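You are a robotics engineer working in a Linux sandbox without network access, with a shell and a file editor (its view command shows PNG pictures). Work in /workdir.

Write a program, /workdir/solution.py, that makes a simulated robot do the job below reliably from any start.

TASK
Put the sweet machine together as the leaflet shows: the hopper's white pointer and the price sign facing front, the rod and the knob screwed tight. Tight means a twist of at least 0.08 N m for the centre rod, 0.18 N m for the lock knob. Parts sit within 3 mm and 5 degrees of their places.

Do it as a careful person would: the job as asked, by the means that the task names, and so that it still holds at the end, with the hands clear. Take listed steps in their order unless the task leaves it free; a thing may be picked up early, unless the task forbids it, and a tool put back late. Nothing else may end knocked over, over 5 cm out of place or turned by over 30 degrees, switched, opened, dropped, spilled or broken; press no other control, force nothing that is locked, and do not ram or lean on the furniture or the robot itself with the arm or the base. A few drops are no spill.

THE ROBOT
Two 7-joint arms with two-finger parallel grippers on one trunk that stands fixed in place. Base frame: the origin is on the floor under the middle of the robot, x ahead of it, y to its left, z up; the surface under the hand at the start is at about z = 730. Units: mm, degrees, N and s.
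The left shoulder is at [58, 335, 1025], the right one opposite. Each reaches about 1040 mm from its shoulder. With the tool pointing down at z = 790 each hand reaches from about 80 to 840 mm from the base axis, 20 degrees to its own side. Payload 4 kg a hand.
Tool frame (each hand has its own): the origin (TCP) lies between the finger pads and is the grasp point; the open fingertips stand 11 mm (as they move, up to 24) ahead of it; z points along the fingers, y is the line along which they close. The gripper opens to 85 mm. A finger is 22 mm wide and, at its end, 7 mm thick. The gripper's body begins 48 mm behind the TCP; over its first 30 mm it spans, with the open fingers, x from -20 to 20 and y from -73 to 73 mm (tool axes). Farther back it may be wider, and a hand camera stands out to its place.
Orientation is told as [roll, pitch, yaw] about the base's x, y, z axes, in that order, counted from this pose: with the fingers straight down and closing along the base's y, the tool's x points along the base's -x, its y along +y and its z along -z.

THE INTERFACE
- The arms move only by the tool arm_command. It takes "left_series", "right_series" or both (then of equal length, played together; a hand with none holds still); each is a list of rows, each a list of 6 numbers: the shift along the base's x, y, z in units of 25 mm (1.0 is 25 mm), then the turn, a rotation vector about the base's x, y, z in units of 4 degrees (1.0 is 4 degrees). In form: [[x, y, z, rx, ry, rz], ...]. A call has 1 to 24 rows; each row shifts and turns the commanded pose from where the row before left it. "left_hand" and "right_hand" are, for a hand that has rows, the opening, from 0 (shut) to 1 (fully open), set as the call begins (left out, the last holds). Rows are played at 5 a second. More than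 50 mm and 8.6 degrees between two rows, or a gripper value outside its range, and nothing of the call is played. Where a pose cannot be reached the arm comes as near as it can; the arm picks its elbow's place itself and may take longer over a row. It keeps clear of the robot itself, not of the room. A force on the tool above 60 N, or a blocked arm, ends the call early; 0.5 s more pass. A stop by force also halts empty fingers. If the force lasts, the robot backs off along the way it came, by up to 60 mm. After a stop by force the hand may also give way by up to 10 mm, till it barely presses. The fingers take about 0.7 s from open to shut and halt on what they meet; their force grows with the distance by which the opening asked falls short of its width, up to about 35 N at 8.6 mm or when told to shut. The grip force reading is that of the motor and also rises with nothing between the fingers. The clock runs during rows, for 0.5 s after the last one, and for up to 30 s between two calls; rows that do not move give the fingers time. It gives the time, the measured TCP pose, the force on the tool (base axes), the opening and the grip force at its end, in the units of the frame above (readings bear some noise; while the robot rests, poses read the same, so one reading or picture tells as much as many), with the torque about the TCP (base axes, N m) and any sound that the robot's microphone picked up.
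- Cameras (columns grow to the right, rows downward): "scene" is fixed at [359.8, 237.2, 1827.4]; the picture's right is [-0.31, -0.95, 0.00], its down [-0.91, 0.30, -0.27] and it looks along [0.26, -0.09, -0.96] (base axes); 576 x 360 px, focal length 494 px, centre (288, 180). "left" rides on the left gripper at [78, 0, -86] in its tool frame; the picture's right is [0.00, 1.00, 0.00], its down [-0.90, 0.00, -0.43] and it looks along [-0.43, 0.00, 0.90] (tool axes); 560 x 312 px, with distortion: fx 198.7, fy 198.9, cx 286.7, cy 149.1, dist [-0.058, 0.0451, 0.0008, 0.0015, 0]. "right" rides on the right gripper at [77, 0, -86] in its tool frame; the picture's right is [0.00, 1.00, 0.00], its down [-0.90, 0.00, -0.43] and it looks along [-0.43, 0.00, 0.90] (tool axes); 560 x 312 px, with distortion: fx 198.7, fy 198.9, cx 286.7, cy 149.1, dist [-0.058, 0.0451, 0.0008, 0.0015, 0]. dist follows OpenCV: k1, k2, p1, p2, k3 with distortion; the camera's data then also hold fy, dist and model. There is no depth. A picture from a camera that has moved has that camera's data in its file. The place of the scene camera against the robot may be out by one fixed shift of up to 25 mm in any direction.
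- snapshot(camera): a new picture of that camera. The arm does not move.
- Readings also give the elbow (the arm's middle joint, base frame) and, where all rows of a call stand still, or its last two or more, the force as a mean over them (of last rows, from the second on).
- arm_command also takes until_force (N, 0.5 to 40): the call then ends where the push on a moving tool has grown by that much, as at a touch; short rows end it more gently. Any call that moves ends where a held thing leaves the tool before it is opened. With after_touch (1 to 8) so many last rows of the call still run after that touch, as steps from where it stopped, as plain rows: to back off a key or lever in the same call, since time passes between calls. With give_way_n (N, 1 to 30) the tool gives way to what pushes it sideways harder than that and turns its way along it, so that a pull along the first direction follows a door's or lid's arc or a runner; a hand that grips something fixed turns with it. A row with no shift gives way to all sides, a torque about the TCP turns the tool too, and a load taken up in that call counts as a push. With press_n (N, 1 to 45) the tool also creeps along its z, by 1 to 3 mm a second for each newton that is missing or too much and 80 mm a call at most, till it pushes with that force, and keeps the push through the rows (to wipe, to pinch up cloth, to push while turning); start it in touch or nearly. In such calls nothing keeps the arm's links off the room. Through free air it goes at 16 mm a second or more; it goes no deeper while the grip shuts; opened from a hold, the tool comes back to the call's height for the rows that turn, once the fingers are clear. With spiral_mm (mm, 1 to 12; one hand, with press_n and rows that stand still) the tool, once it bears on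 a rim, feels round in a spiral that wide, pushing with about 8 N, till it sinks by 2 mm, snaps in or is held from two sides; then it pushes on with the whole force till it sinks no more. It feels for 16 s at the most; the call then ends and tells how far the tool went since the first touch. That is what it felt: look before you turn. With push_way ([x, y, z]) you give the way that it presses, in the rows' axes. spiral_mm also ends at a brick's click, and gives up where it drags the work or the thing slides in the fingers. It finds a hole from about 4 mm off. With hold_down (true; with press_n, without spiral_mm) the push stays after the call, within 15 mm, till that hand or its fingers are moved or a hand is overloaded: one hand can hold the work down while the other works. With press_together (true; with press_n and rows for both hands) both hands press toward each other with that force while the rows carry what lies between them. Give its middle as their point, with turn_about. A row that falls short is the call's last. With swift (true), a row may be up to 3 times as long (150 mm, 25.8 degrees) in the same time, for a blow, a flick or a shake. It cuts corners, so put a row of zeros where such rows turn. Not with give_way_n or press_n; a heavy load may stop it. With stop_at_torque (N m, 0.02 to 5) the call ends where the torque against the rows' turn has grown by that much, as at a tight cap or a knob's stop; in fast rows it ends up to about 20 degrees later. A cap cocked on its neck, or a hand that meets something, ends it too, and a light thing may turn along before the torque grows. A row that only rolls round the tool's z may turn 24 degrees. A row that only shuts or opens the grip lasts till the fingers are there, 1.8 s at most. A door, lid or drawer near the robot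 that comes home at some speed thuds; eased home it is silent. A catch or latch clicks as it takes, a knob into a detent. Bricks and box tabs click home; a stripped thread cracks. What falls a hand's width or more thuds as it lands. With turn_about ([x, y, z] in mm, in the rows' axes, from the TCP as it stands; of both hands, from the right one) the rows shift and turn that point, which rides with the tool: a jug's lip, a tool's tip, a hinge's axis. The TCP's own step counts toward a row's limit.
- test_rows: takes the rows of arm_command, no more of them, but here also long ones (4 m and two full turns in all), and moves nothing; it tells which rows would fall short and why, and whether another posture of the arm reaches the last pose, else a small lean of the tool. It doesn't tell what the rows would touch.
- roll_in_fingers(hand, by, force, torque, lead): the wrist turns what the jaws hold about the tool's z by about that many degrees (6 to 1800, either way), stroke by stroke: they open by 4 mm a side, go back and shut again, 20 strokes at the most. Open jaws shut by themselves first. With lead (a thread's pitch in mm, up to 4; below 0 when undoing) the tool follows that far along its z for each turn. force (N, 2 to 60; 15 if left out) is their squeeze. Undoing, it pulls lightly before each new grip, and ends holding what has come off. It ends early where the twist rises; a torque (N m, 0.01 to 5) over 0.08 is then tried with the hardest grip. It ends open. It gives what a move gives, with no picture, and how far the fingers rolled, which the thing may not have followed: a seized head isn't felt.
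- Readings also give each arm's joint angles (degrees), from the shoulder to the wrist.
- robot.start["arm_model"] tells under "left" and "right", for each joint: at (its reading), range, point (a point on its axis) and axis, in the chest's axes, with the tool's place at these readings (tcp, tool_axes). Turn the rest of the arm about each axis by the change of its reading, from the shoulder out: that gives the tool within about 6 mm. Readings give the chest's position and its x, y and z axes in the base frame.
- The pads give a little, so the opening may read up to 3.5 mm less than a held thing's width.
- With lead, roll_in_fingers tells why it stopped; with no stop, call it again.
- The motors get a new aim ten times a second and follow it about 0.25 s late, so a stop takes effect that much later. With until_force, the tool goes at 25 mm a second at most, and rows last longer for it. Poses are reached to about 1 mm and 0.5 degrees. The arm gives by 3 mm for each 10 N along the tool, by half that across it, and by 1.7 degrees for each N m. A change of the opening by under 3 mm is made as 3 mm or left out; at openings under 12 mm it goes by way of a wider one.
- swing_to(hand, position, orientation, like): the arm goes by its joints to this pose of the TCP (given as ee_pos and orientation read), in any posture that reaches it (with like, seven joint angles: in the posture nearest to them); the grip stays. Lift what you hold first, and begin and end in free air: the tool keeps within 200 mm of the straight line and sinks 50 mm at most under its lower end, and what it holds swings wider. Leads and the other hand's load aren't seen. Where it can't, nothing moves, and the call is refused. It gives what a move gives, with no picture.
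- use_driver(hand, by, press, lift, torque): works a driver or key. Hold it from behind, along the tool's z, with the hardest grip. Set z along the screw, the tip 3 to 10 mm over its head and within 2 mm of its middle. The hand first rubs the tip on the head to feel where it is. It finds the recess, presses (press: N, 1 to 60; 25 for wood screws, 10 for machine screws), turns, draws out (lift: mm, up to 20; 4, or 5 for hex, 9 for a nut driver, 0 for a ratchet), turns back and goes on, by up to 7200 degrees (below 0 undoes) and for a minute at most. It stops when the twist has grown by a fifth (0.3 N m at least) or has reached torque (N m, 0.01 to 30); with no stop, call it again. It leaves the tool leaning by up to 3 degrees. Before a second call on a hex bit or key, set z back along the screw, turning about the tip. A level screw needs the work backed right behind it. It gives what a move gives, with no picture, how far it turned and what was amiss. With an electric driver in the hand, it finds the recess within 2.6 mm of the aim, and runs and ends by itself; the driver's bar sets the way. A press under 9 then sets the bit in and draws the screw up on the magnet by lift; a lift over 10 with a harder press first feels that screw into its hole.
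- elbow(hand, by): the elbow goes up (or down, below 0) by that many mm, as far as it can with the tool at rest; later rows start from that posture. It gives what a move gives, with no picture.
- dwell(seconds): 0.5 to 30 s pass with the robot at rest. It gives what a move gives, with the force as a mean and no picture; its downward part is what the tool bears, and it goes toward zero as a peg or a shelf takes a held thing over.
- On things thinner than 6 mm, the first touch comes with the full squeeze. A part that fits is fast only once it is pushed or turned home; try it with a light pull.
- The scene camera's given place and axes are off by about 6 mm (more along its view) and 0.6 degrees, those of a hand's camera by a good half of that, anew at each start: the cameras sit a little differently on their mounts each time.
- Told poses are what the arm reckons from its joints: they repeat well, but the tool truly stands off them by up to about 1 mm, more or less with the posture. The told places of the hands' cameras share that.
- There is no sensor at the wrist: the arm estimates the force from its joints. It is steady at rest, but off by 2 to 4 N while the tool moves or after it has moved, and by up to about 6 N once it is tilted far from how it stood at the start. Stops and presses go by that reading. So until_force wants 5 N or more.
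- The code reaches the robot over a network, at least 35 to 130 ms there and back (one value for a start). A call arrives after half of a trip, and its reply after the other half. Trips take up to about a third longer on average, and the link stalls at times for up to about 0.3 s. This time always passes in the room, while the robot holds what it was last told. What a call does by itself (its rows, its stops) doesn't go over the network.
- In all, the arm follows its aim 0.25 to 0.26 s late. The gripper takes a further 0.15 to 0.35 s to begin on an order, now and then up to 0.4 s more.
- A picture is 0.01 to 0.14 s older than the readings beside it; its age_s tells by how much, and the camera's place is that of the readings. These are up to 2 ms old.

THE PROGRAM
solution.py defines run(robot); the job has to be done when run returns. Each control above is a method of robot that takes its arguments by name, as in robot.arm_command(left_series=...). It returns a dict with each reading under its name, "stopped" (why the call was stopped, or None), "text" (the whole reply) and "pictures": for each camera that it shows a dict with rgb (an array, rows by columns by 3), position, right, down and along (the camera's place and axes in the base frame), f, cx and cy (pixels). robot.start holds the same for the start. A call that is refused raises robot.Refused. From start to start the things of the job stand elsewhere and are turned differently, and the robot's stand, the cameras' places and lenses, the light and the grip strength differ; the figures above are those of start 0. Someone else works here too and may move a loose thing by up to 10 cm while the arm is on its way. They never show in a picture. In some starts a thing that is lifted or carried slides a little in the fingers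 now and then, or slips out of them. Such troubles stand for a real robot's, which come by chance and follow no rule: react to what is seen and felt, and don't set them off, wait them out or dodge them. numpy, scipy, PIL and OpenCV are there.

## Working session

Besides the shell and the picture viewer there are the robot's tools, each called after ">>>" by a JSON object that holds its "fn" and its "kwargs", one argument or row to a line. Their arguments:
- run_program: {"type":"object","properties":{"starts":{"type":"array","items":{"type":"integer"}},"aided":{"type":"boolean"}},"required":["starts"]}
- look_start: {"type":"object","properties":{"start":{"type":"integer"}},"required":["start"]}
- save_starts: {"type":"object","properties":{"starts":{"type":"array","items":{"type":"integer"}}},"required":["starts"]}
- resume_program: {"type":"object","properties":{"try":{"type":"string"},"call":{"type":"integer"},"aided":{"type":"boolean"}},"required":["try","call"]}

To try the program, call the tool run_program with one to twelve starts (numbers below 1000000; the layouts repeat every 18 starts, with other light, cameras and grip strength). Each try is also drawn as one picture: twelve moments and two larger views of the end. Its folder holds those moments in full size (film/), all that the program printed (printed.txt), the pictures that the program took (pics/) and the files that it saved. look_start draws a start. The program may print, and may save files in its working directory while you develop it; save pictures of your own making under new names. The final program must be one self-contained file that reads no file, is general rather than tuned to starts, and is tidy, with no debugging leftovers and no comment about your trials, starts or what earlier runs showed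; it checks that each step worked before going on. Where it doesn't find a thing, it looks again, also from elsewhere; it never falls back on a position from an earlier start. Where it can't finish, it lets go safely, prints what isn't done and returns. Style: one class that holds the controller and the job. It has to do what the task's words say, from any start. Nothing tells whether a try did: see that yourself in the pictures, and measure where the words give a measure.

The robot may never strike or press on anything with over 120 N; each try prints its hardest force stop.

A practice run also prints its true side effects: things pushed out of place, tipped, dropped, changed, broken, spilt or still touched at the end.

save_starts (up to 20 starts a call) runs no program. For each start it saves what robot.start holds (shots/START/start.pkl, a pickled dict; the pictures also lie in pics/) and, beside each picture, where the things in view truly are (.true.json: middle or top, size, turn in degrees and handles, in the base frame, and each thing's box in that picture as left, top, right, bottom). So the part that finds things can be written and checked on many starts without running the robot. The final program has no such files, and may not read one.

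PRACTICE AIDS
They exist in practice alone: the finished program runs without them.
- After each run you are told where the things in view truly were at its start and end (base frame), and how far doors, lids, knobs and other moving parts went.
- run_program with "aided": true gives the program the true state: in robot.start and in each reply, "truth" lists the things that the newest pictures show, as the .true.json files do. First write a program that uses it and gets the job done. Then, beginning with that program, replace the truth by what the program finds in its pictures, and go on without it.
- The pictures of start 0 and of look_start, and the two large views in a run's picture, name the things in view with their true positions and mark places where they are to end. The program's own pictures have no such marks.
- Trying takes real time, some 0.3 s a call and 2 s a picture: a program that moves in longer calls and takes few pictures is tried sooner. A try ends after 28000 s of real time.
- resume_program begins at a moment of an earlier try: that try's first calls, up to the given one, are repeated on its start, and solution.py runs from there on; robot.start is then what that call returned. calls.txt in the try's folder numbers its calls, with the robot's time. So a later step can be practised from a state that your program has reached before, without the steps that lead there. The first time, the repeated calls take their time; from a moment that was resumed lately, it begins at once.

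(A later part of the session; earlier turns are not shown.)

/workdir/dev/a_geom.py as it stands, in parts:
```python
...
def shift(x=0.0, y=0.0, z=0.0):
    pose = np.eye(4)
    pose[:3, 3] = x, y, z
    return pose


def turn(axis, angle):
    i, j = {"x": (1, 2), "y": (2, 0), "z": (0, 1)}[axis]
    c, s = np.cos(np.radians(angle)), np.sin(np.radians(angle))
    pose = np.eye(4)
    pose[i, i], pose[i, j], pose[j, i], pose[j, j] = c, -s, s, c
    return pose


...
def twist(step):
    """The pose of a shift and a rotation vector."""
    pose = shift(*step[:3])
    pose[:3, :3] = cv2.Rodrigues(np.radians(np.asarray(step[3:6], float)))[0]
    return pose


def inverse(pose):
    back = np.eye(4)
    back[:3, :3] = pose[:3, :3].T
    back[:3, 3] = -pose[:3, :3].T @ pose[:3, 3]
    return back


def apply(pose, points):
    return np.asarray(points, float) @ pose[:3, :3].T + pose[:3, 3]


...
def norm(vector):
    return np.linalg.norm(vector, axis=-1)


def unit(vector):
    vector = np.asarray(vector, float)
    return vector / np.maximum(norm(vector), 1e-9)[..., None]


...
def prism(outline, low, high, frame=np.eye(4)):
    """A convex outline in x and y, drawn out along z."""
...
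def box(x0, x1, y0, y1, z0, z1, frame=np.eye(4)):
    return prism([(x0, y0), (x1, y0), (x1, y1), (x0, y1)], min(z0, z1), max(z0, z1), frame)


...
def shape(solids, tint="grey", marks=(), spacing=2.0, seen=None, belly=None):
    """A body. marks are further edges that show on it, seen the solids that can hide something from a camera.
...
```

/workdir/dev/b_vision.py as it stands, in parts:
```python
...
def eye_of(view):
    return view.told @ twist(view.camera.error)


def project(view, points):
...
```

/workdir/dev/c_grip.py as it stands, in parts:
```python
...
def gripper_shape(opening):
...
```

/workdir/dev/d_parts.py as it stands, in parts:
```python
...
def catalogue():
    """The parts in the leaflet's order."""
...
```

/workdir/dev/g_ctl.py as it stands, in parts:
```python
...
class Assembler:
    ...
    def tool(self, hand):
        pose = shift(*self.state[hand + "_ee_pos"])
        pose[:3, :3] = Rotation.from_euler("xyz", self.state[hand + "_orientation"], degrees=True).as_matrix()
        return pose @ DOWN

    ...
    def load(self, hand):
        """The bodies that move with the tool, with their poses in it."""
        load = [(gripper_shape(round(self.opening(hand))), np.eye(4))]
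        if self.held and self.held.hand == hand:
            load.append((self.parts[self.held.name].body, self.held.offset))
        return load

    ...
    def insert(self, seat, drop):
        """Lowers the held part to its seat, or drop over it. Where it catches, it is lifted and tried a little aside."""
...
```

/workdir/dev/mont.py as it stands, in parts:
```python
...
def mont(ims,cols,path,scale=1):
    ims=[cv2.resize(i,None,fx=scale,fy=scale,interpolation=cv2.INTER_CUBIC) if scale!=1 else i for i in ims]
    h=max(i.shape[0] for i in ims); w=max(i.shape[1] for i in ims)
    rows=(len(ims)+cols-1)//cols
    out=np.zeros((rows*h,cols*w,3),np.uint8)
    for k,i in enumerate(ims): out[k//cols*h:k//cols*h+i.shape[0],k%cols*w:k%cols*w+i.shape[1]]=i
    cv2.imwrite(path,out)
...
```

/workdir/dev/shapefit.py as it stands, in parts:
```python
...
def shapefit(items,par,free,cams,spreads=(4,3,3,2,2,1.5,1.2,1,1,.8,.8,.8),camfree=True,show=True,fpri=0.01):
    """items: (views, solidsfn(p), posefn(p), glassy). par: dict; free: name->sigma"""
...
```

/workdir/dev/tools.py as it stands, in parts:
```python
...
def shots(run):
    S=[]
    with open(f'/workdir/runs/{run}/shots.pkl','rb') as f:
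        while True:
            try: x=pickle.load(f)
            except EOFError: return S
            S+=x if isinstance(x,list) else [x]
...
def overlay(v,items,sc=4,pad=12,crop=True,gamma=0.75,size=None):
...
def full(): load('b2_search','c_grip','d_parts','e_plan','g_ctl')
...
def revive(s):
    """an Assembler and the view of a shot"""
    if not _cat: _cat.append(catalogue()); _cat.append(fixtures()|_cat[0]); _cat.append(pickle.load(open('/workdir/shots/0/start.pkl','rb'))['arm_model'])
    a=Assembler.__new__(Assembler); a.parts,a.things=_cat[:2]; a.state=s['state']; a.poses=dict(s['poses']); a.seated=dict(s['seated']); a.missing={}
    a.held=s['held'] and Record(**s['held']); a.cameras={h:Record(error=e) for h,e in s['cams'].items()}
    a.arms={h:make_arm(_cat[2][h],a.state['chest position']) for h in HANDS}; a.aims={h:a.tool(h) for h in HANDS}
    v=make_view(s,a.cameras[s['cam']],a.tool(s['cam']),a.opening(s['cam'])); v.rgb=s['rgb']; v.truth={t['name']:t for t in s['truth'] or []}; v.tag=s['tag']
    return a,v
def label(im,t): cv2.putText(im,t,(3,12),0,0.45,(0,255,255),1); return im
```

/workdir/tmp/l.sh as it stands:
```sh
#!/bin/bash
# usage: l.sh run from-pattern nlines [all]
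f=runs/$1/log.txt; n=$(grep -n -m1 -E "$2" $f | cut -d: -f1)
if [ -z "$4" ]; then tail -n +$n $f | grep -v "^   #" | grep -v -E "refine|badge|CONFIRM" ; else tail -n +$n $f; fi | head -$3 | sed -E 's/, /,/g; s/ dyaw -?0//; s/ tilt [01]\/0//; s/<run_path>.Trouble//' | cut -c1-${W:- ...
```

```bash
cd /workdir && W=210 tmp/l.sh 018_start9 "PLAN price" 200 | grep -v -E "CAND|PIC|MACHINE" | head -44
```

```text
PLAN price sign right legs 1 drop 0 call 359
  MEASURE price sign 0.70 step [-0.2,0.4,4.0,1.3,8.3,-0.3] err [-0.9,4.3,-3.9] tilt 8/0 | seen off [-5.4,0.1,23.0,-1.2,8.0,-0.1] TRUE off [-0.1,0.6,27.0] yaw 0 tilt 0
  LOWER price sign left 10.7 tried [-0.3,0.5,10.7,0.0,0.3,0.2] F [-0.5,0.6,0.6]
  LOWER price sign left 10.8 tried [0.6,0.1,10.8,0.3,-0.0,0.2] F [-0.9,-1.0,0.4]
  MEASURE price sign 0.70 step [-0.5,0.1,-0.3,0.8,0.2,-0.6] err [-1.4,4.1,-3.8] dyaw 1 tilt 1/9 | seen off [0.7,-0.6,13.8,-0.5,0.0,0.6] TRUE off [5.8,0.2,18.0] yaw 0 tilt 9
  LOWER price sign left 10.9 tried [-1.2,0.1,10.9,0.1,0.1,0.1] F [0.0,-0.5,0.0]
  LOWER price sign left 10.8 tried [-1.0,-0.9,10.8,0.1,0.1,0.1] F [0.1,-1.5,0.6]
  LOWER price sign left 11.0 tried [-0.1,-0.5,11.0,-0.2,-0.2,-0.4] F [0.2,-1.0,0.7]
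  LOWER price sign left 10.9 tried [1.7,-0.0,10.9,-0.2,-0.2,0.1] F [-0.3,-1.0,0.2]
  LOWER price sign left 11.0 tried [1.0,-1.3,11.0,-0.1,-0.1,-0.2] F [0.9,-0.3,-0.7]
  MEASURE price sign 0.67 step [-0.2,0.3,0.3,0.0,-0.1,-0.1] err [-0.6,3.5,-3.9] dyaw 1 tilt 0/9 | seen off [1.1,-1.1,13.9,-0.1,-0.1,-0.1] TRUE off [5.8,-0.8,18.0] yaw -1 tilt 9
  LOWER price sign left 10.9 tried [-2.0,0.4,10.9,-0.1,-0.1,0.0] F [-0.4,-0.8,-0.3]
  LOWER price sign left 10.8 tried [1.4,0.4,10.8,-0.1,-0.1,-0.5] F [0.3,-1.4,1.2]
  LOWER price sign left 10.7 tried [-0.0,1.5,10.6,0.1,0.2,0.1] F [0.0,-0.9,0.0]
  LOWER price sign left 10.9 tried [0.2,-0.5,10.9,-0.1,-0.0,1.0] F [-1.0,-1.0,0.3]
  LOWER price sign left 10.7 tried [-0.1,0.6,10.6,-0.1,0.1,-1.3] F [-0.6,-0.5,0.3]
  MEASURE price sign 0.64 step [1.2,0.4,-1.0,1.3,4.8,-1.4] err [-2.3,8.4,-3.8] dyaw 2 tilt 5/9 | seen off [-4.6,-0.2,14.8,-1.5,4.9,-0.1] TRUE off [4.9,1.3,19.0] yaw -2 tilt 9
  LOWER price sign left 12.1 tried [-1.8,-0.1,12.1,-0.3,0.1,-0.2] F [0.1,-0.6,1.3]
  LOWER price sign left 12.0 tried [2.9,-0.0,12.0,-0.3,0.1,0.3] F [-0.1,-1.2,0.3]
  LOWER price sign left 12.0 tried [0.7,0.9,12.0,-0.2,0.1,0.4] F [0.4,-0.5,-0.4]
  LOWER price sign left 12.0 tried [-1.9,1.1,12.0,-0.2,0.1,-0.2] F [-1.2,-0.5,0.7]
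  LOWER price sign left 14.2 tried [0.3,-0.5,14.2,-0.2,0.1,-1.2] F [-1.0,-2.1,-0.1]
  MEASURE price sign 0.59 step [1.5,0.3,2.9,1.1,5.8,-1.5] err [-2.7,12.0,-2.8] dyaw 4 tilt 6/12 | seen off [-4.2,-0.3,13.9,-1.5,5.9,0.2] TRUE off [8.9,1.0,17.0] yaw -4 tilt 12
  LOWER price sign left 13.9 tried [2.0,-0.9,13.9,-0.1,-0.1,-0.2] F [0.1,-2.7,0.3]
  LOWER price sign left 14.0 tried [-3.0,-1.0,14.0,0.1,0.1,-0.1] F [0.1,-1.0,1.4]
  LOWER price sign left 14.0 tried [2.0,1.5,14.0,0.1,0.2,-0.1] F [-1.3,-0.7,0.8]
  LOWER price sign left 14.1 tried [-1.4,-0.3,14.1,0.1,0.2,1.4] F [-0.3,-0.6,0.4]
  LOWER price sign left 13.9 tried [-1.5,-0.4,13.9,0.0,0.2,-1.3] F [0.2,-1.5,0.8]
  MEASURE price sign 0.58 step [2.3,0.8,-0.2,0.8,3.2,-1.1] err [-2.8,17.1,-4.6] dyaw 6 tilt 3/18 | seen off [-6.4,-0.5,16.0,-0.9,3.3,-0.4] TRUE off [11.9,0.8,21.0] yaw -6 tilt 18
  LOWER price sign left 13.0 tried [1.4,-0.3,13.0,-0.1,-0.2,1.1] F [-0.1,-1.4,0.4]
  LOWER price sign left 13.0 tried [-0.5,-1.1,13.0,0.2,0.3,0.1] F [-0.5,-1.9,-0.2]
  LOWER price sign left 12.7 tried [-0.9,0.6,12.7,-0.1,-0.1,1.1] F [-2.0,-1.9,-0.6]
  LOWER price sign left 12.9 tried [-3.0,0.1,12.9,0.1,-0.0,0.2] F [-0.9,-1.9,0.3]
  LOWER price sign left 12.9 tried [-0.9,0.8,12.9,-0.1,-0.1,-1.2] F [0.2,0.6,0.2]
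  MEASURE price sign 0.42 step [0.5,0.2,3.1,0.8,6.0,-0.0] err [-2.4,20.3,-7.2] dyaw 6 tilt 6/21 | seen off [-4.5,0.8,13.5,-0.4,5.9,-0.9] TRUE off [17.0,1.4,21.0] yaw -7 tilt 21
  LOWER price sign left 9.5 tried [2.9,-0.8,9.5,-0.2,-0.3,-0.9] F [-0.6,-0.7,-0.1]
  LOWER price sign left 9.4 tried [-1.9,-1.8,9.4,-0.0,-0.2,0.1] F [-0.4,-1.6,0.1]
  LOWER price sign left 9.3 tried [2.7,0.9,9.3,0.0,0.1,-1.2] F [-1.3,-1.7,1.1]
  LOWER price sign left 9.4 tried [1.9,1.0,9.4,-0.1,-0.0,1.0] F [-1.0,-1.2,0.7]
  LOWER price sign left 9.4 tried [1.7,0.2,9.4,0.0,0.1,-1.3] F [-0.2,-1.8,0.6]
  MEASURE price sign 0.56 step [0.1,0.4,2.7,0.7,6.7,-0.9] err [-1.8,23.2,-12.3] dyaw 8 tilt 7/27 | seen off [-2.5,0.0,10.4,-0.6,6.7,-0.1] TRUE off [21.9,0.1,23.0] yaw -8 tilt 27
  LOWER price sign left 5.2 tried [-0.2,0.6,5.3,0.0,-0.1,1.6] F [-0.6,-3.0,1.6]
  LOWER price sign left 5.0 tried [1.1,1.1,5.0,-0.3,-0.0,-1.0] F [-2.1,-1.1,0.6]
  LOWER price sign left 4.9 tried [-2.6,-0.9,4.9,-0.1,-0.2,1.0] F [-0.5,-1.1,-0.1]
```

```bash
cd /workdir && export OMP_NUM_THREADS=1 && cat tmp/v.py; W=210 tmp/l.sh 018_start9 "PLAN price" 200 | grep -E "PIC|MACHINE" | head -12; grep -n "PIC.*price" runs/018_start9/log.txt | head -5
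```

```text
import sys; sys.path.insert(0,'dev'); import tools; tools.full(); from tools import *
S=shots(sys.argv[1]); ims=[]
for i in eval(sys.argv[2]):
    a,v=revive(S[i]); h=a.held; b=a.parts[h.name].body; p=a.tool(h.hand)@h.offset
    c=project(v,apply(p,b.middle)); r=int(sys.argv[3]) if len(sys.argv)>3 else 70
    for k in(0,1):
        items=[(b,p,[(gripper_shape(round(a.opening(h.hand))),a.tool(h.hand))]),(a.things['base'].body,a.poses['base'],[(b,p)])]
        im=overlay(v,items if k else [(b,shift(9999)@p,())],sc=3,crop=False); x,y=np.int32(np.clip(c*3,r*3,[1680-3*r,936-3*r]))
        ims.append(label(im[y-3*r:y+3*r,x-3*r:x+3*r].copy(),f'{i} {v.tag}'))
mont(ims,4,'tmp/m.png')
  PIC 60 right take<<module> price sign
  PIC 61 right take<<module> price sign
  PIC 62 right measure_held<insert<put_in price sign
  PIC 63 left look_from<measure_held<insert<put_in price sign
  MACHINE 0.73 err [-0.1,-0.9,0.1]
  MACHINE 0.66 err [0.7,-1.6,-0.3]
  PIC 64 right measure_held<insert<put_in price sign
  MACHINE 0.72 err [-0.3,-1.1,0.4]
  PIC 65 right measure_held<insert<put_in price sign
  PIC 66 left look_from<measure_held<insert<put_in price sign
  MACHINE 0.72 err [-0.0,-1.2,0.2]
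  MACHINE 0.64 err [1.0,-2.0,-0.4]
125:  PIC 32 right look_round<candidates_near<decide<survey price sign
127:  PIC 33 right look_round<candidates_near<decide<survey price sign
129:  PIC 34 right look_round<candidates_near<decide<survey price sign
371:  PIC 60 right take<<module> price sign
377:  PIC 61 right take<<module> price sign
```

```bash
cd /workdir && export OMP_NUM_THREADS=1 && python tmp/v.py 018_start9 "[62,63,64,65]" 60
```

```text
(no output)
```

View /workdir/tmp/m.png

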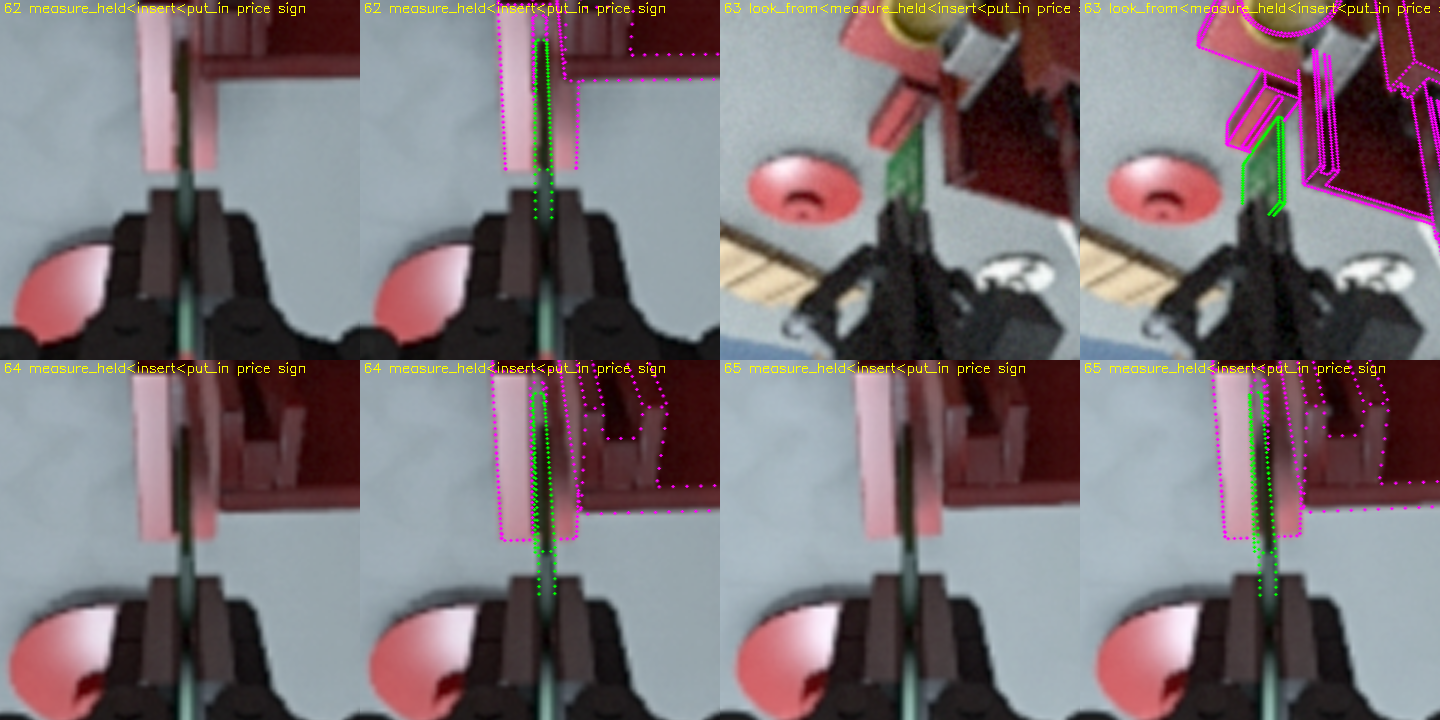

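```bash
cd /workdir && W=220 tmp/l.sh 018_start3 "PLAN coin plate" 60 all | grep -v -E "refine|badge" | head -60 | cut -c1-220 | sed -E 's/ M\[[^]]*\]//; s/ q=\[[^]]*\]//' | awk '/TROUBLE/{print; exit} {print}'
```

```text
PLAN coin plate right legs 2 drop 0.0 call 254
   #255 t=441.2 r arm_c n=19  -> [584.8,-404.3,819.3] F[1.9,2.4,-1.1] o=85.1  
  PIC 56 right take<<module> coin plate
  CONFIRM coin plate err [-0.1,-0.7,-0.1] tilt 126/126
   #258 t=443.3 r arm_c n=1 {'right_hand': 1.0} -> [584.9,-404.2,819.3] F[1.9,2.4,-1.0] o=85.1  
   #259 t=446.7 r arm_c n=14 {'until_force': 10} -> [565.6,-429.8,774.1] F[2.1,2.0,0.5] o=85.1  
  PIC 57 right take<<module> coin plate
  CONFIRM coin plate err [-0.3,-0.4,0.1] tilt 126/126
   #262 t=448.7 r arm_c n=1  -> [564.9,-429.0,775.1] F[1.2,2.4,-0.9] o=85.1  
   #264 t=453.0 r arm_c n=13 {'until_force': 8} -> [556.0,-441.1,755.4] F[0.6,2.5,0.8] o=85.1  
   #266 t=454.9 r arm_c n=1  -> [555.7,-439.9,754.6] F[0.1,2.1,0.5] o=85.1  
   #268 t=457.2 r arm_c n=1 {'right_hand': 0.61} -> [555.8,-440.1,754.9] F[-0.2,2.1,1.1] o=64.9  
   #269 t=460.0 r arm_c n=11 {'until_force': 25} -> [555.9,-440.3,795.4] F[0.5,2.9,-2.3] o=64.9  
   #270 t=461.0 r arm_c n=2  -> [555.8,-440.4,795.0] F[0.6,2.9,-2.2] o=64.9  
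   #271 t=464.3 r arm_c n=16  -> [541.0,-34.0,830.9] F[1.9,3.0,-0.5] o=52.4 stopped in row 13 (right hand): the held thing left the tool; the comm 
TROUBLE : it slipped from the fingers
```

View /workdir/runs/018_start3/film.png

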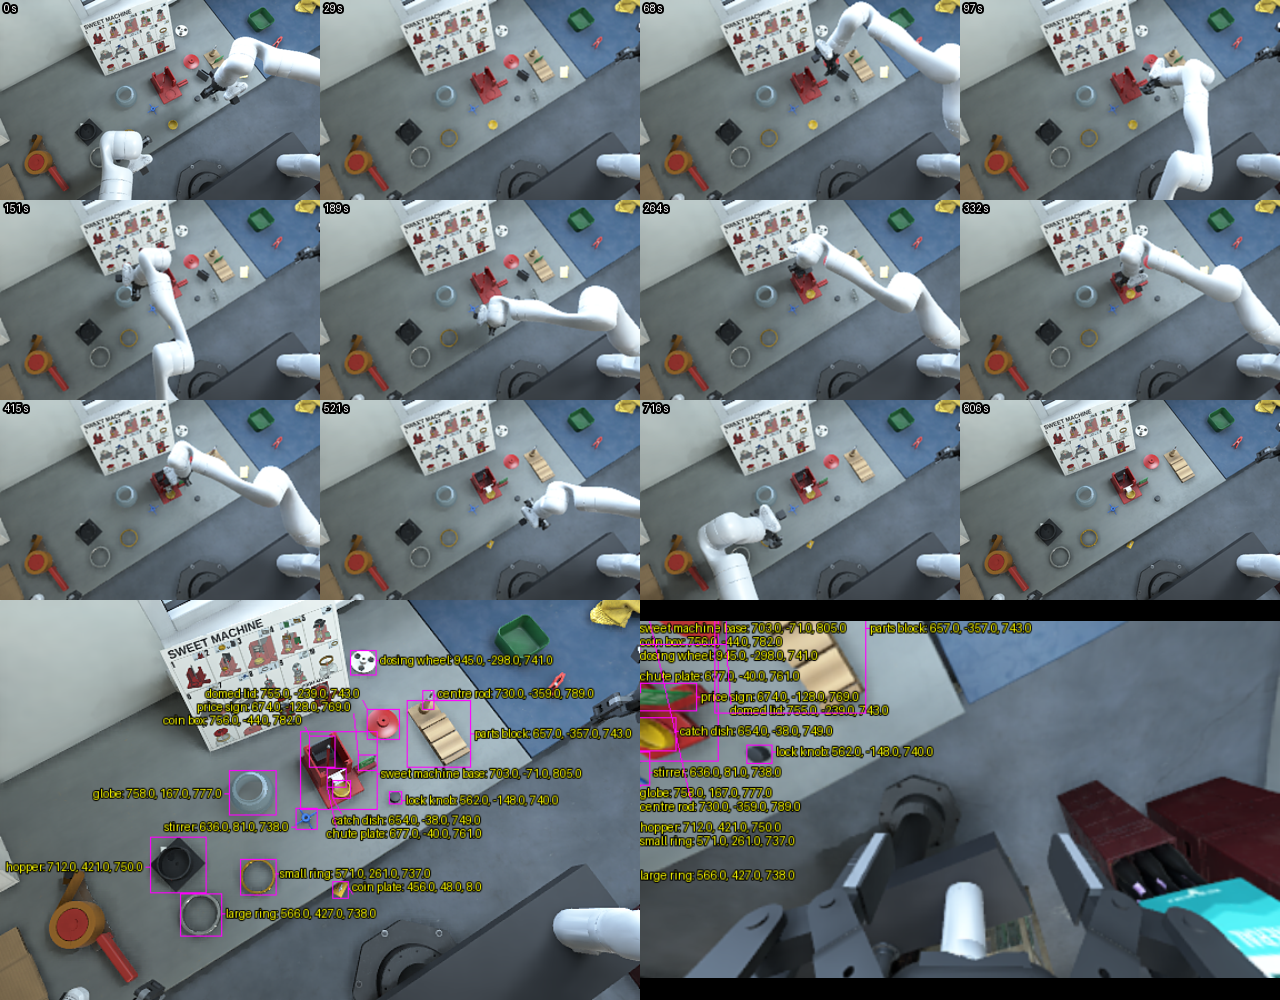

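```bash
cd /workdir && for f in runs/01[0-8]_*/log.txt; do grep -n -B3 "held thing left" $f | grep "^[0-9]*[-:]   #" | sed -E 's/ F\[[^]]*\]//; s/ M\[[^]]*\]//; s/ q=\[[^]]*\]//; s/: the held.*//; s/arm_c//; s/^[0-9]+[-:] +//' | tail -8 | sed "s|^|${f:5:11} |"; done | cut -c1-150 | tail -60; W=200 tmp/l.sh 018_start5 "PLAN coin plate" 120 | grep -v -E "PIC|MACHINE" | head -24
```

```text
016_start11 #364 t=541.3 ommand n=2 {} -> [426.5, 225.5, 787.5] o=22.8  
016_start11 #366 t=543.9 ommand n=5 {'until_force': 10} -> [425.4, 226.0, 761.6] o=22.8  
016_start11 #368 t=546.2 ommand n=1 {'right_hand': 0.0} -> [425.4, 226.1, 762.1] o=8.4  
016_start11 #369 t=547.6 ommand n=5 {} -> [425.2, 226.0, 802.8] o=0.0 stopped in row 5 (right hand)
016_start16 #293 t=456.7 ommand n=1 {'right_hand': 0.0} -> [860.3, -315.5, 768.4] o=22.1  
016_start16 #294 t=458.2 ommand n=5 {} -> [860.3, -315.0, 808.7] o=22.1  
016_start16 #297 t=461.9 ommand n=23 {} -> [793.6, -302.2, 1028.5] o=0.0 stopped in row 7 (right hand)
016_start16 #342 t=519.3 ommand n=1 {} -> [477.6, 14.3, 759.5] o=36.5  
016_start16 #344 t=521.1 ommand n=1 {} -> [478.5, 15.1, 759.9] o=36.5  
016_start16 #346 t=523.5 ommand n=1 {'right_hand': 0.0} -> [478.4, 15.2, 760.2] o=22.1  
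016_start16 #347 t=524.8 ommand n=4 {} -> [478.2, 14.6, 799.7] o=0.0 stopped in row 4 (right hand)
016_start2/ #276 t=398.9 ommand n=1 {'right_hand': 0.0} -> [614.3, -330.2, 766.2] o=22.0  
016_start2/ #277 t=400.5 ommand n=5 {} -> [614.3, -329.5, 806.2] o=22.0  
016_start2/ #280 t=403.3 ommand n=18 {} -> [613.7, -329.6, 938.4] o=0.0 stopped in row 4 (right hand)
016_start2/ #533 t=807.3 ommand n=1 {'left_hand': 0.0} -> [469.7, 226.9, 760.4] o=7.2  
016_start2/ #534 t=808.9 ommand n=5 {} -> [469.6, 227.4, 801.5] o=7.2  
016_start2/ #537 t=811.9 ommand n=24 {} -> [468.9, 227.2, 1001.7] o=0.0 stopped in row 6 (left hand)
016_start5/ #96 t=147.6 ommand n=2 {} -> [591.4, -375.9, 838.1] o=85.1  
016_start5/ #98 t=150.4 ommand n=6 {'until_force': 10} -> [590.8, -387.7, 815.8] o=85.1  
016_start5/ #100 t=153.3 ommand n=1 {'right_hand': 0.0} -> [591.3, -387.7, 816.3] o=64.8  
016_start5/ #101 t=154.5 ommand n=5 {} -> [590.4, -387.7, 849.1] o=41.2 stopped in row 5 (right hand)
016_start9/ #104 t=150.4 ommand n=1 {'right_hand': 0.0} -> [607.9, -413.5, 816.6] o=64.8  
016_start9/ #105 t=151.7 ommand n=4 {} -> [607.6, -413.6, 855.6] o=64.8  
016_start9/ #108 t=154.9 ommand n=15 {} -> [607.5, -413.7, 970.1] o=0.0 stopped in row 4 (right hand)
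017_start2/ #409 t=725.7 r  n=13 {'until_force': 8} -> [614.1, -331.3, 766.7] o=35.9  
017_start2/ #411 t=727.7 r  n=1  -> [613.7, -330.7, 766.7] o=35.9  
017_start2/ #413 t=730.2 r  n=1 {'right_hand': 0.11} -> [613.8, -330.6, 766.6] o=22.0  
017_start2/ #414 t=731.9 r  n=10 {'until_force': 25} -> [614.4, -330.9, 791.3] o=8.4 stopped in row 7 (right hand)
018_start2/ #633 t=1134.5 l  n=1  -> [577.9, 226.4, 827.9] o=85.1  
018_start2/ #635 t=1136.8 l  n=1 {'left_hand': 0.73} -> [578.4, 225.9, 830.3] o=72.8  
018_start2/ #636 t=1139.8 l  n=11 {'until_force': 25} -> [578.1, 226.3, 869.1] o=72.8  
018_start2/ #637 t=1141.0 l  n=7  -> [577.2, 226.3, 962.4] o=61.9 stopped in row 3 (left hand)
018_start3/ #268 t=457.2 r  n=1 {'right_hand': 0.61} -> [555.8, -440.1, 754.9] o=64.9  
018_start3/ #269 t=460.0 r  n=11 {'until_force': 25} -> [555.9, -440.3, 795.4] o=64.9  
018_start3/ #270 t=461.0 r  n=2  -> [555.8, -440.4, 795.0] o=64.9  
018_start3/ #271 t=464.3 r  n=16  -> [541.0, -34.0, 830.9] o=52.4 stopped in row 13 (right hand)
018_start5/ #1192 t=1994.4 l  n=1  -> [696.3, -136.7, 774.6] o=45.2  
018_start5/ #1194 t=1996.6 l  n=1 {'left_hand': 0.21} -> [696.2, -136.9, 774.1] o=32.0  
018_start5/ #1195 t=1999.2 l  n=10 {'until_force': 25} -> [695.9, -136.5, 813.8] o=32.0  
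018_start5/ #1196 t=2001.0 l  n=7  -> [672.5, -119.0, 1034.0] o=18.0 stopped in row 7 (left hand)
PLAN coin plate right legs 3 drop 0.0 call 277
  LOWER coin plate left -0.4 tried [384.0,47.5,-23.8,105.1,-79.0,-40.3] F [1.0,0.4,1.3]
PLAN coin plate right legs 2 drop 0.0 call 299
  LOWER coin plate left -1.1 tried [230.7,-152.3,-48.6,41.0,-40.3,-82.3] F [-0.2,0.8,2.4]
PLAN coin plate left legs 1 drop 21.5 call 325
  MEASURE coin plate 0.51 step [-0.7,-0.4,0.2,0.6,0.4,-0.1] err [0.1,0.1,0.7] dyaw 1 tilt 1/1 | seen off [-0.6,1.2,59.3,-0.3,-0.8,0.4] TRUE off [0.1,1.1,59.0] yaw -1 tilt 1
  LOWER coin plate left 43.5 tried [-0.1,-0.2,43.5,-0.2,0.2,0.3] F [-0.4,-1.2,-2.4]
  LOWER coin plate left 44.2 tried [0.2,-0.1,44.2,-0.2,0.2,0.1] F [-2.1,-1.2,-0.5]
  MEASURE coin plate 0.65 step [1.6,-0.0,-0.3,-0.2,-6.7,0.4] err [1.2,-0.3,0.5] dyaw 1 tilt 6/1 | seen off [-0.1,2.2,47.4,6.5,0.4,-0.6] TRUE off [0.1,1.1,47.0] yaw -2 tilt 1
  LOWER coin plate left 46.1 tried [-0.3,0.3,46.1,0.5,-0.1,0.1] F [-1.1,0.0,0.4]
  LOWER coin plate left 46.0 tried [-0.2,-2.8,46.0,0.1,0.1,0.1] F [0.0,0.6,0.9]
  LOWER coin plate left 46.0 tried [-1.0,-1.8,46.0,0.2,0.1,0.1] F [0.5,-0.5,-0.5]
  LOWER coin plate left 46.0 tried [-0.2,-0.1,46.0,0.5,-0.1,0.1] F [-0.9,-0.5,0.8]
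  LOWER coin plate left 46.0 tried [-0.8,0.1,46.0,0.5,-0.1,0.1] F [-0.4,0.4,-0.3]
  MEASURE coin plate 0.58 step [-0.1,0.0,-0.4,-0.6,-0.0,0.3] err [1.1,-0.1,0.8] tilt 1/5 | seen off [-1.4,-0.2,49.6,0.5,0.3,-0.2] TRUE off [-0.9,-1.0,49.0] yaw -1 tilt 5
  LOWER coin plate left 46.4 tried [-0.4,-0.7,46.4,0.4,0.0,-0.4] F [1.1,1.5,0.6]
  LOWER coin plate left 46.4 tried [-0.5,-0.4,46.4,0.3,-0.1,0.1] F [-0.8,-1.3,0.5]
  LOWER coin plate left 46.4 tried [-1.3,0.2,46.4,0.4,0.2,0.2] F [-1.0,0.6,1.3]
  LOWER coin plate left 46.6 tried [-0.3,-0.1,46.6,0.3,-0.4,-0.3] F [-0.7,0.0,1.6]
  LOWER coin plate left 46.5 tried [-0.9,-0.5,46.5,0.3,0.1,0.2] F [-0.2,0.4,-0.4]
  MEASURE coin plate 0.70 step [0.3,0.0,-0.3,-0.2,0.1,0.2] err [1.4,0.6,1.1] tilt 0/5 | seen off [-0.7,-0.6,50.1,0.2,0.2,-0.1] TRUE off [0.1,-1.9,49.0] yaw 0 tilt 5
  LOWER coin plate left 46.8 tried [0.3,0.1,46.8,0.2,-0.2,-0.2] F [-0.4,1.4,1.1]
  LOWER coin plate left 46.7 tried [-0.8,0.7,46.7,0.4,0.0,-0.1] F [-0.4,-0.7,0.5]
  LOWER coin plate left 46.9 tried [-0.5,-0.3,46.9,-0.0,0.0,0.4] F [-1.0,-1.8,1.2]
```

```bash
cd /workdir && export OMP_NUM_THREADS=1 && grep "PIC.*measure_held.*coin plate" runs/018_start5/log.txt | head -8; python tmp/v.py 018_start5 "$(grep "PIC.*measure_held.*coin plate" runs/018_start5/log.txt | awk '{print $2}' | sed -n '1,2p;4,5p' | tr '\n' ',')" 60
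```

```text
  PIC 70 left measure_held<insert<put_in coin plate
  PIC 71 right look_from<measure_held<insert<put_in coin plate
  PIC 72 left measure_held<insert<put_in coin plate
  PIC 73 left measure_held<insert<put_in coin plate
  PIC 74 right look_from<measure_held<insert<put_in coin plate
  PIC 75 left measure_held<insert<put_in coin plate
  PIC 76 left measure_held<insert<put_in coin plate
  PIC 77 right look_from<measure_held<insert<put_in coin plate
```

View /workdir/tmp/m.png

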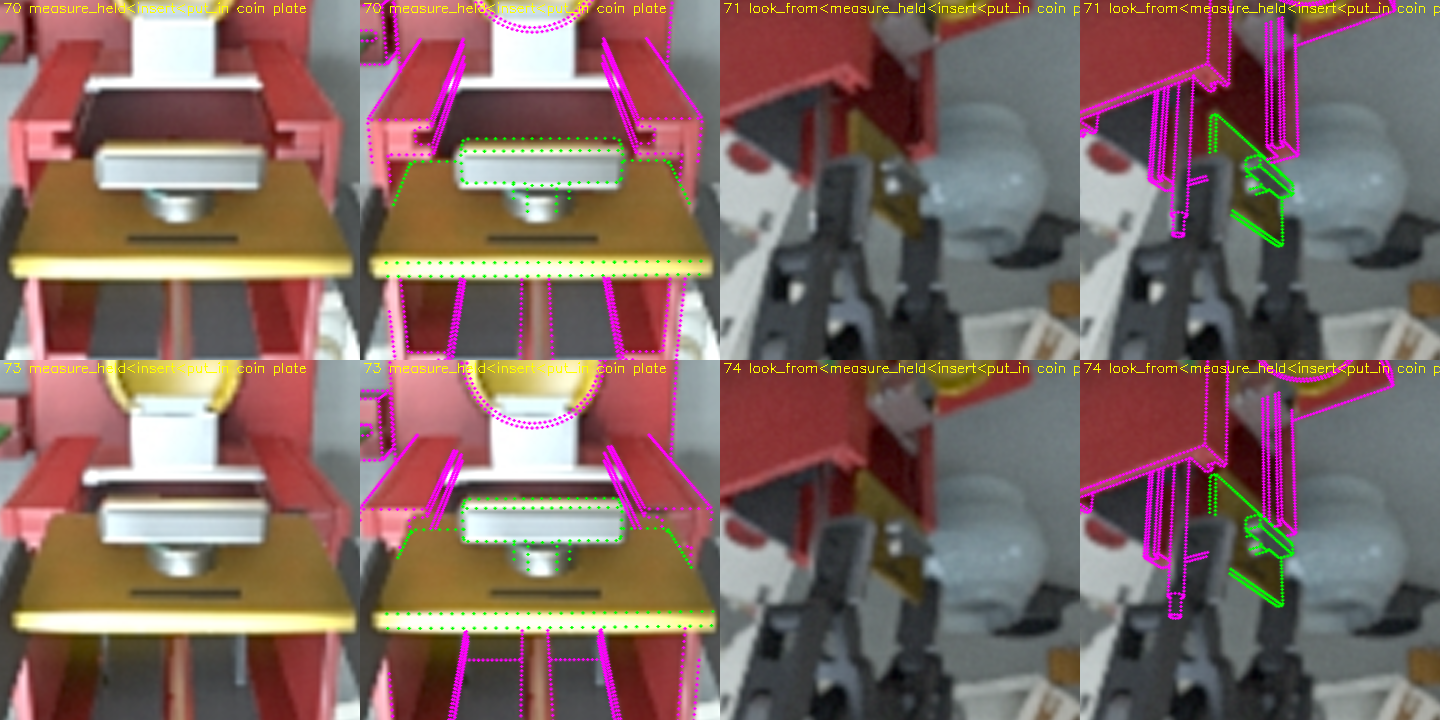

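```bash
cd /workdir && export OMP_NUM_THREADS=1 && sed -n 1,83p dev/shapefit.py | cut -c1-220 | head -60; python - <<'E'
import json
for t in json.load(open('shots/0/pics/000_scene.true.json'))['things']: print({k:v for k,v in t.items() if k not in('box',)})
E
```

```text
import sys; sys.path.insert(0,'/workdir/dev'); import tools; tools.load('c_grip'); from tools import *
def raw(solids,nom,eye,sp=1.5):
    P=[];T=[];S=[]
    for s,n in zip(solids,nom):
        if s.axis is None:
            for (a,b),(a0,b0) in zip(s.lines,n.lines):
                c=max(1,round(norm(b0-a0)/sp)); P.append(a+np.outer((np.arange(c)+.5)/c,b-a)); T.append(np.tile(unit(b-a),(c,1))); S.append(np.zeros(c,bool))
        else:
            for (r,z),(r0,_) in zip(s.outline,n.outline):
                if r0<=0: continue
                an=np.linspace(0,2*np.pi,max(12,round(2*np.pi*r0/sp)),endpoint=False); c,q=np.cos(an),np.sin(an)
                P.append(np.c_[s.axis[0]+r*c,s.axis[1]+r*q,z+0*c]); T.append(np.c_[-q,c,0*c]); S.append(np.zeros(len(c),bool))
            off=eye[:2]-n.axis
            for a,b,a0,b0,nr in zip(s.outline,np.roll(s.outline,-1,0),n.outline,np.roll(n.outline,-1,0),n.sides):
                if nr[0]<0.3: continue
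                co=(a0[0]-nr[1]/nr[0]*(eye[2]-a0[1]))/norm(off)
                if abs(co)>0.95: continue
                c=max(1,round(norm(b0-a0)/sp)); pr=a+np.outer((np.arange(c)+.5)/c,b-a)
                for sd in(-1,1):
                    an=np.arctan2(off[1],off[0])+sd*np.arccos(co); o=np.array([np.cos(an),np.sin(an)])
                    P.append(np.c_[s.axis+np.outer(pr[:,0],o),pr[:,1]]); T.append(np.tile(unit(np.r_[(b-a)[0]*o,(b-a)[1]]),(c,1))); S.append(np.ones(c,bool))
    return np.vstack(P),np.vstack(T),np.concatenate(S)
def outer(solids,P,T):
    ac=unit(np.cross(T,np.where(np.abs(T[:,2:])>0.9,[1.0,0,0],UP))); an=np.radians(np.arange(16)*22.5+11)[:,None,None]
    return (distance(solids,P+0.3*(np.cos(an)*ac+np.sin(an)*np.cross(T,ac)))<0).sum(0)<=6
def body_of(solids,glassy=False):
    c=np.vstack([s.corners for s in solids]); return Record(solids=solids,seen=solids,low=c.min(0),high=c.max(0),glassy=glassy)
def shapefit(items,par,free,cams,spreads=(4,3,3,2,2,1.5,1.2,1,1,.8,.8,.8),camfree=True,show=True,fpri=0.01):
    """items: (views, solidsfn(p), posefn(p), glassy). par: dict; free: name->sigma"""
    names=list(free); cn=list(cams) if camfree else []
    sig=np.r_[[free[n] for n in names],np.tile([4,4,4,.5,.5,.5,fpri],len(cn))]
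    x0=np.r_[[par[n] for n in names],np.zeros(7*len(cn))]
    x=np.concatenate([[par[n] for n in names]]+[cams[c].error for c in cn])
    def setx(x):
        p=Record(**{**par,**dict(zip(names,x))})
        for i,c in enumerate(cn): cams[c].error=x[len(names)+7*i:len(names)+7*i+7]
        return p
    for spread in spreads:
        H=np.diag(sig**-2.); g=-(x-x0)/sig**2; stat=[]
        for V,sf,pf,gl in items:
            p=setx(x); nom=sf(p); pose=pf(p); body=body_of(nom); data=[]
            for v in V:
                eye=eye_of(v)[:3,3]; le=apply(inverse(pose),eye)
                P,T,S=raw(nom,nom,le); W=apply(pose,P); TW=T@pose[:3,:3].T
                k=np.flatnonzero((outer(nom,P,T)|S)&in_frame(v,project(v,W))&(np.abs((unit(W-eye)*TW).sum(1))<.96))
                if not gl: k=k[~hidden(body,pose,W[k],eye)]
                if v.gripper is not None and len(k): k=k[~hidden(v.gripper,v.tool,W[k],eye,1.5)]
                if len(k)<3: continue
                px,nr,st,co,ln=edge_profiles(v,W[k],TW[k],np.ceil(2.5*spread)); off,tr=nearest_edges(st,co,spread)
                data.append((v,le,k,px,nr,off,tr*np.minimum(ln,1),P[k]))
            J=np.zeros((len(x),sum(len(d[2]) for d in data)))
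            for j in range(len(x)):
                d=np.zeros(len(x)); d[j]=0.02; p=setx(x+d); so=sf(p); po=pf(p)
                same=all(np.array_equal(a.corners,b.corners) and (a.axis is None or np.array_equal(a.outline,b.outline)) for a,b in zip(so,nom))
                if same and np.array_equal(po,pose) and j<len(names): continue
                J[j]=np.concatenate([((project(v,apply(po,P if same else raw(so,nom,le)[0][k]))-px)*nr).sum(1)/0.02 for v,le,k,px,nr,off,w,P in data])
            off=np.concatenate([d[5] for d in data]); w=np.concatenate([d[6] for d in data])
            H+=(J*w)@J.T; g+=(J*w)@off; stat.append((round(w.mean(),2),round(float(np.sqrt((w*off**2).sum()/w.sum())),2)))
        x=x+np.linalg.solve(H,g)*1.3
    setx(x); sd=np.sqrt(np.diag(np.linalg.inv(H)))
{'name': 'sweet machine base', 'centre': [665.0, 99.0, 805.0], 'size': [172.0, 162.0, 150.0], 'yaw': -173.0, 'tilt': 0, 'foot_top_z': [730.0, 880.0]}
{'name': 'coin box', 'centre': [800.0, -325.0, 770.0], 'size': [65.0, 33.0, 81.0], 'yaw': 51.0, 'tilt': 0, 'foot_top_z': [730.0, 811.0]}
{'name': 'catch dish', 'centre': [462.0, -103.0, 737.0], 'size': [48.0, 48.0, 14.0], 'yaw': 47.0, 'tilt': 0, 'foot_top_z': [730.0, 744.0]}
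{'name': 'chute plate', 'centre': [505.0, -3.0, 739.0], 'size': [65.0, 26.0, 38.0], 'yaw': 178.0, 'tilt': 38, 'foot_top_z': [716.0, 762.0]}
{'name': 'coin plate', 'centre': [541.0, -70.0, 739.0], 'size': [65.0, 17.0, 42.0], 'yaw': -162.0, 'tilt': 126, 'foot_top_z': [719.0, 758.0]}
{'name': 'price sign', 'centre': [611.0, -301.0, 768.0], 'size': [50.0, 3.0, 62.0], 'yaw': -112.0, 'tilt': 0, 'foot_top_z': [737.0, 799.0]}
{'name': 'hopper', 'centre': [788.0, 460.0, 750.0], 'size': [100.0, 114.0, 41.0], 'yaw': 103.0, 'tilt': 0, 'foot_top_z': [730.0, 771.0]}
{'name': 'dosing wheel', 'centre': [874.0, -175.0, 741.0], 'size': [72.0, 72.0, 22.0], 'yaw': -170.0, 'tilt': 0, 'foot_top_z': [730.0, 752.0]}
{'name': 'stirrer', 'centre': [486.0, 104.0, 738.0], 'size': [66.0, 66.0, 16.0], 'yaw': 128.0, 'tilt': 0, 'foot_top_z': [730.0, 746.0]}
{'name': 'large ring', 'centre': [589.0, 474.0, 738.0], 'size': [100.0, 100.0, 16.0], 'yaw': -148.0, 'tilt': 0, 'foot_top_z': [730.0, 746.0]}
{'name': 'globe', 'centre': [710.0, 311.0, 777.0], 'size': [118.0, 118.0, 95.0], 'yaw': 10.0, 'tilt': 0, 'foot_top_z': [730.0, 825.0]}
{'name': 'small ring', 'centre': [549.0, 319.0, 737.0], 'size': [88.0, 88.0, 14.0], 'yaw': -121.0, 'tilt': 0, 'foot_top_z': [730.0, 744.0]}
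{'name': 'domed lid', 'centre': [659.0, -102.0, 743.0], 'size': [88.0, 88.0, 27.0], 'yaw': -94.0, 'tilt': 0, 'foot_top_z': [730.0, 757.0]}
{'name': 'centre rod', 'centre': [660.0, -321.0, 789.0], 'size': [16.0, 14.0, 105.0], 'yaw': -112.0, 'tilt': 0, 'foot_top_z': [737.0, 842.0]}
{'name': 'lock knob', 'centre': [571.0, -26.0, 740.0], 'size': [30.0, 30.0, 20.0], 'yaw': -78.0, 'tilt': 0, 'foot_top_z': [730.0, 750.0]}
{'name': 'parts block', 'centre': [593.0, -293.0, 743.0], 'size': [80.0, 190.0, 27.0], 'yaw': -112.0, 'tilt': 0, 'foot_top_z': [730.0, 757.0]}
```

```bash
cd /workdir && export OMP_NUM_THREADS=1 && sed -n 60,83p dev/shapefit.py | cut -c1-200; cat > tmp/sf.py <<'E'
import sys,glob; sys.path.insert(0,'dev'); import shapefit as sf, tools; tools.full(); from tools import *
name='coin plate'
def solids(p): 
    return [box(-p.w,p.w,-p.t,p.t,p.b,p.h),box(-p.cw,p.cw,p.y0,p.y1,p.z0,p.z1),prism([(p.r*np.cos(a),(p.z0+p.z1)/2+p.r*np.sin(a)) for a in np.radians(range(0,360,45))],1.5,-p.y1+.5,turn('x',90))]
par=dict(w=32.2,t=1.5,b=.3,h=41.7,cw=16.7,y0=-15.3,y1=-7.9,z0=17,z1=23,r=5.5); free={k:1.5 for k in par}; items=[]; n=0
for run in sorted(glob.glob('runs/01[78]_*')):
    S=shots(run[5:]); groups={}
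    for i,s in enumerate(S):
        if not s['tag'].endswith(name) or not s['tag'].startswith(('measure_held','look_from','check','take')): continue
        t={t['name']:t for t in s['truth'] or []}.get(name)
        if not t or (t['tilt']>1 and not s['tag'].startswith('take')) or (s['tag'].startswith('take') and t['tilt']!=126): continue
        groups.setdefault((tuple(t['centre']),t['tilt']),[]).append((revive(s),t))
    for key,g in list(groups.items())[:5]:
        (a,v),t=g[0]; V=[x[0][1] for x in g]
        if a.held:
            for vv in V: vv.gripper=gripper_shape(65); vv.tool=a.tool(a.held.hand)
        P=shift(*t['centre'])@turn('z',t['yaw'])@turn('x',t['tilt']*(t['tilt']>5))@shift(0,6.9,-21)
        ks=[f'{c}{n}' for c in 'ABCDEF']; n+=1
        for k,sg in zip(ks,(.8,.8,.8,.3,.3,.5)): par[k]=0; free[k]=sg
        items.append((V,solids,(lambda p,P=P,ks=ks: P@shift(z=21)@twist([getattr(p,k) for k in ks])@shift(z=-21)),False))
print(len(items))
r=sf.shapefit(items,par,free,{},camfree=False,show=False,spreads=(3,3,2,2,1.5,1.5,1,1,1))
r=r if isinstance(r,dict) else (r[0] if isinstance(r,tuple) else vars(r))
print({k:round(float(v),1) for k,v in r.items() if not k[0].isupper()})
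E
python tmp/sf.py 2>&1 | tail -5 | cut -c1-600
```

```text
    setx(x); sd=np.sqrt(np.diag(np.linalg.inv(H)))
    par.update({n:float(v) for n,v in zip(names,x)})
    if show:
        print(' '.join(f'{n}={v:.2f}'+(f'±{s:.1f}' if s>.15 else '') for n,v,s in zip(names,x,sd))); print([(float(a),b) for a,b in stat])
        for c in cn: print(c,np.round(cams[c].error,2))
    return Record(**par)
def show(items,par,path,cols=4,size=420,pick=None):
    ims=[]; p=Record(**par)
    for V,sf,pf,gl in items:
        b=shape(sf(p),glassy=gl)
        for v in (V if pick is None else [V[i] for i in pick if i<len(V)]): ims.append(overlay(v,[(b,pf(p),())],size=size,pad=6))
    mont(ims,cols,path)
def base_solids(p):
    s=[box(-p.fx,p.fx,p.fy0,p.fy1,0,p.fz),tube(0,p.pr,p.fz,p.pz),tube(0,p.tr,p.pz,p.tz),tube(p.dr0,p.dr1,p.fz,p.dz,(0,p.dy)),
       box(p.hx0,p.hx1,p.hy0,p.sy0,0,p.hz),box(p.hx0,p.hx1,p.sy1,p.hy1,0,p.hz),box(p.hx0,p.sx0,p.sy0,p.sy1,0,p.hz),box(p.sx1,p.hx1,p.sy0,p.sy1,0,p.hz)]
    for g in(-1,1):
        s.append(box(g*p.wx0,g*p.wx1,p.a0,p.b3,p.fz,p.wz))
        for y0,y1,y2,y3 in((p.a0,p.a1,p.a2,p.a3),(p.b0,p.b1,p.b2,p.b3)):
            s+=[box(g*p.cx,g*p.wx0,y0,y1,p.fz,p.wz),box(g*p.cx,g*p.wx0,y2,y3,p.fz,p.wz),box(g*p.gx,g*p.wx0,y1,y2,p.fz,p.wz)]
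    return s
BASE=dict(fx=55,fy0=-107,fy1=55,fz=12,pr=4,pz=140,tr=3,tz=150,dr0=25,dr1=27,dz=14,dy=-77,hx0=57,hx1=117,hy0=-62,hy1=-38,sy0=-52,sy1=-48,sx0=61,sx1=113,hz=18,
  wx0=41,wx1=46,wz=95,a0=-46,a1=-43,a2=-39,a3=-36,b0=36,b1=39,b2=43,b3=46,cx=28,gx=33)
def cbox_solids(p):
    return [box(-p.w,p.w,-p.t,p.t,0,p.h),box(-p.bw,p.bw,-p.bd,-p.bd+p.bt,0,p.bh),box(-p.bw,-p.bw+p.bt,-p.bd,-p.t,0,p.bh),box(p.bw-p.bt,p.bw,-p.bd,-p.t,0,p.bh)]
26
{'w': 32.1, 't': 1.8, 'b': 0.1, 'h': 41.4, 'cw': 17.5, 'y0': -13.5, 'y1': -6.8, 'z0': 19.4, 'z1': 21.7, 'r': 6.6}
```

```bash
cd /workdir && export OMP_NUM_THREADS=1 && cat >> tmp/sf.py <<'E'
p=Record(**r); ims=[]
old=catalogue()['coin plate'].body
seen=set()
for V,s_,pf,gl in items:
    for v in V:
        d=unit(apply(inverse(pf(p)),eye_of(v)[:3,3])-[0,0,21]); dist=norm(apply(inverse(pf(p)),eye_of(v)[:3,3]))
        key=tuple(np.round(d*2.2))
        if key in seen or dist>260 or len(ims)>=12: continue
        seen.add(key)
        im=overlay(v,[(old,pf(p),())],size=330,pad=5)
        P=project(v,apply(pf(p),old.corners)); 
        im2=overlay(v,[(shape(solids(p),spacing=3),pf(p),())],size=330,pad=5)
        ims+=[label(im,str(np.round(d,1))),im2]
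mont(ims,4,'tmp/m.png')
E
python tmp/sf.py 2>&1 | tail -1 | cut -c1-600
```

```text
{'w': 32.1, 't': 1.8, 'b': 0.1, 'h': 41.4, 'cw': 17.5, 'y0': -13.5, 'y1': -6.8, 'z0': 19.4, 'z1': 21.7, 'r': 6.6}
```

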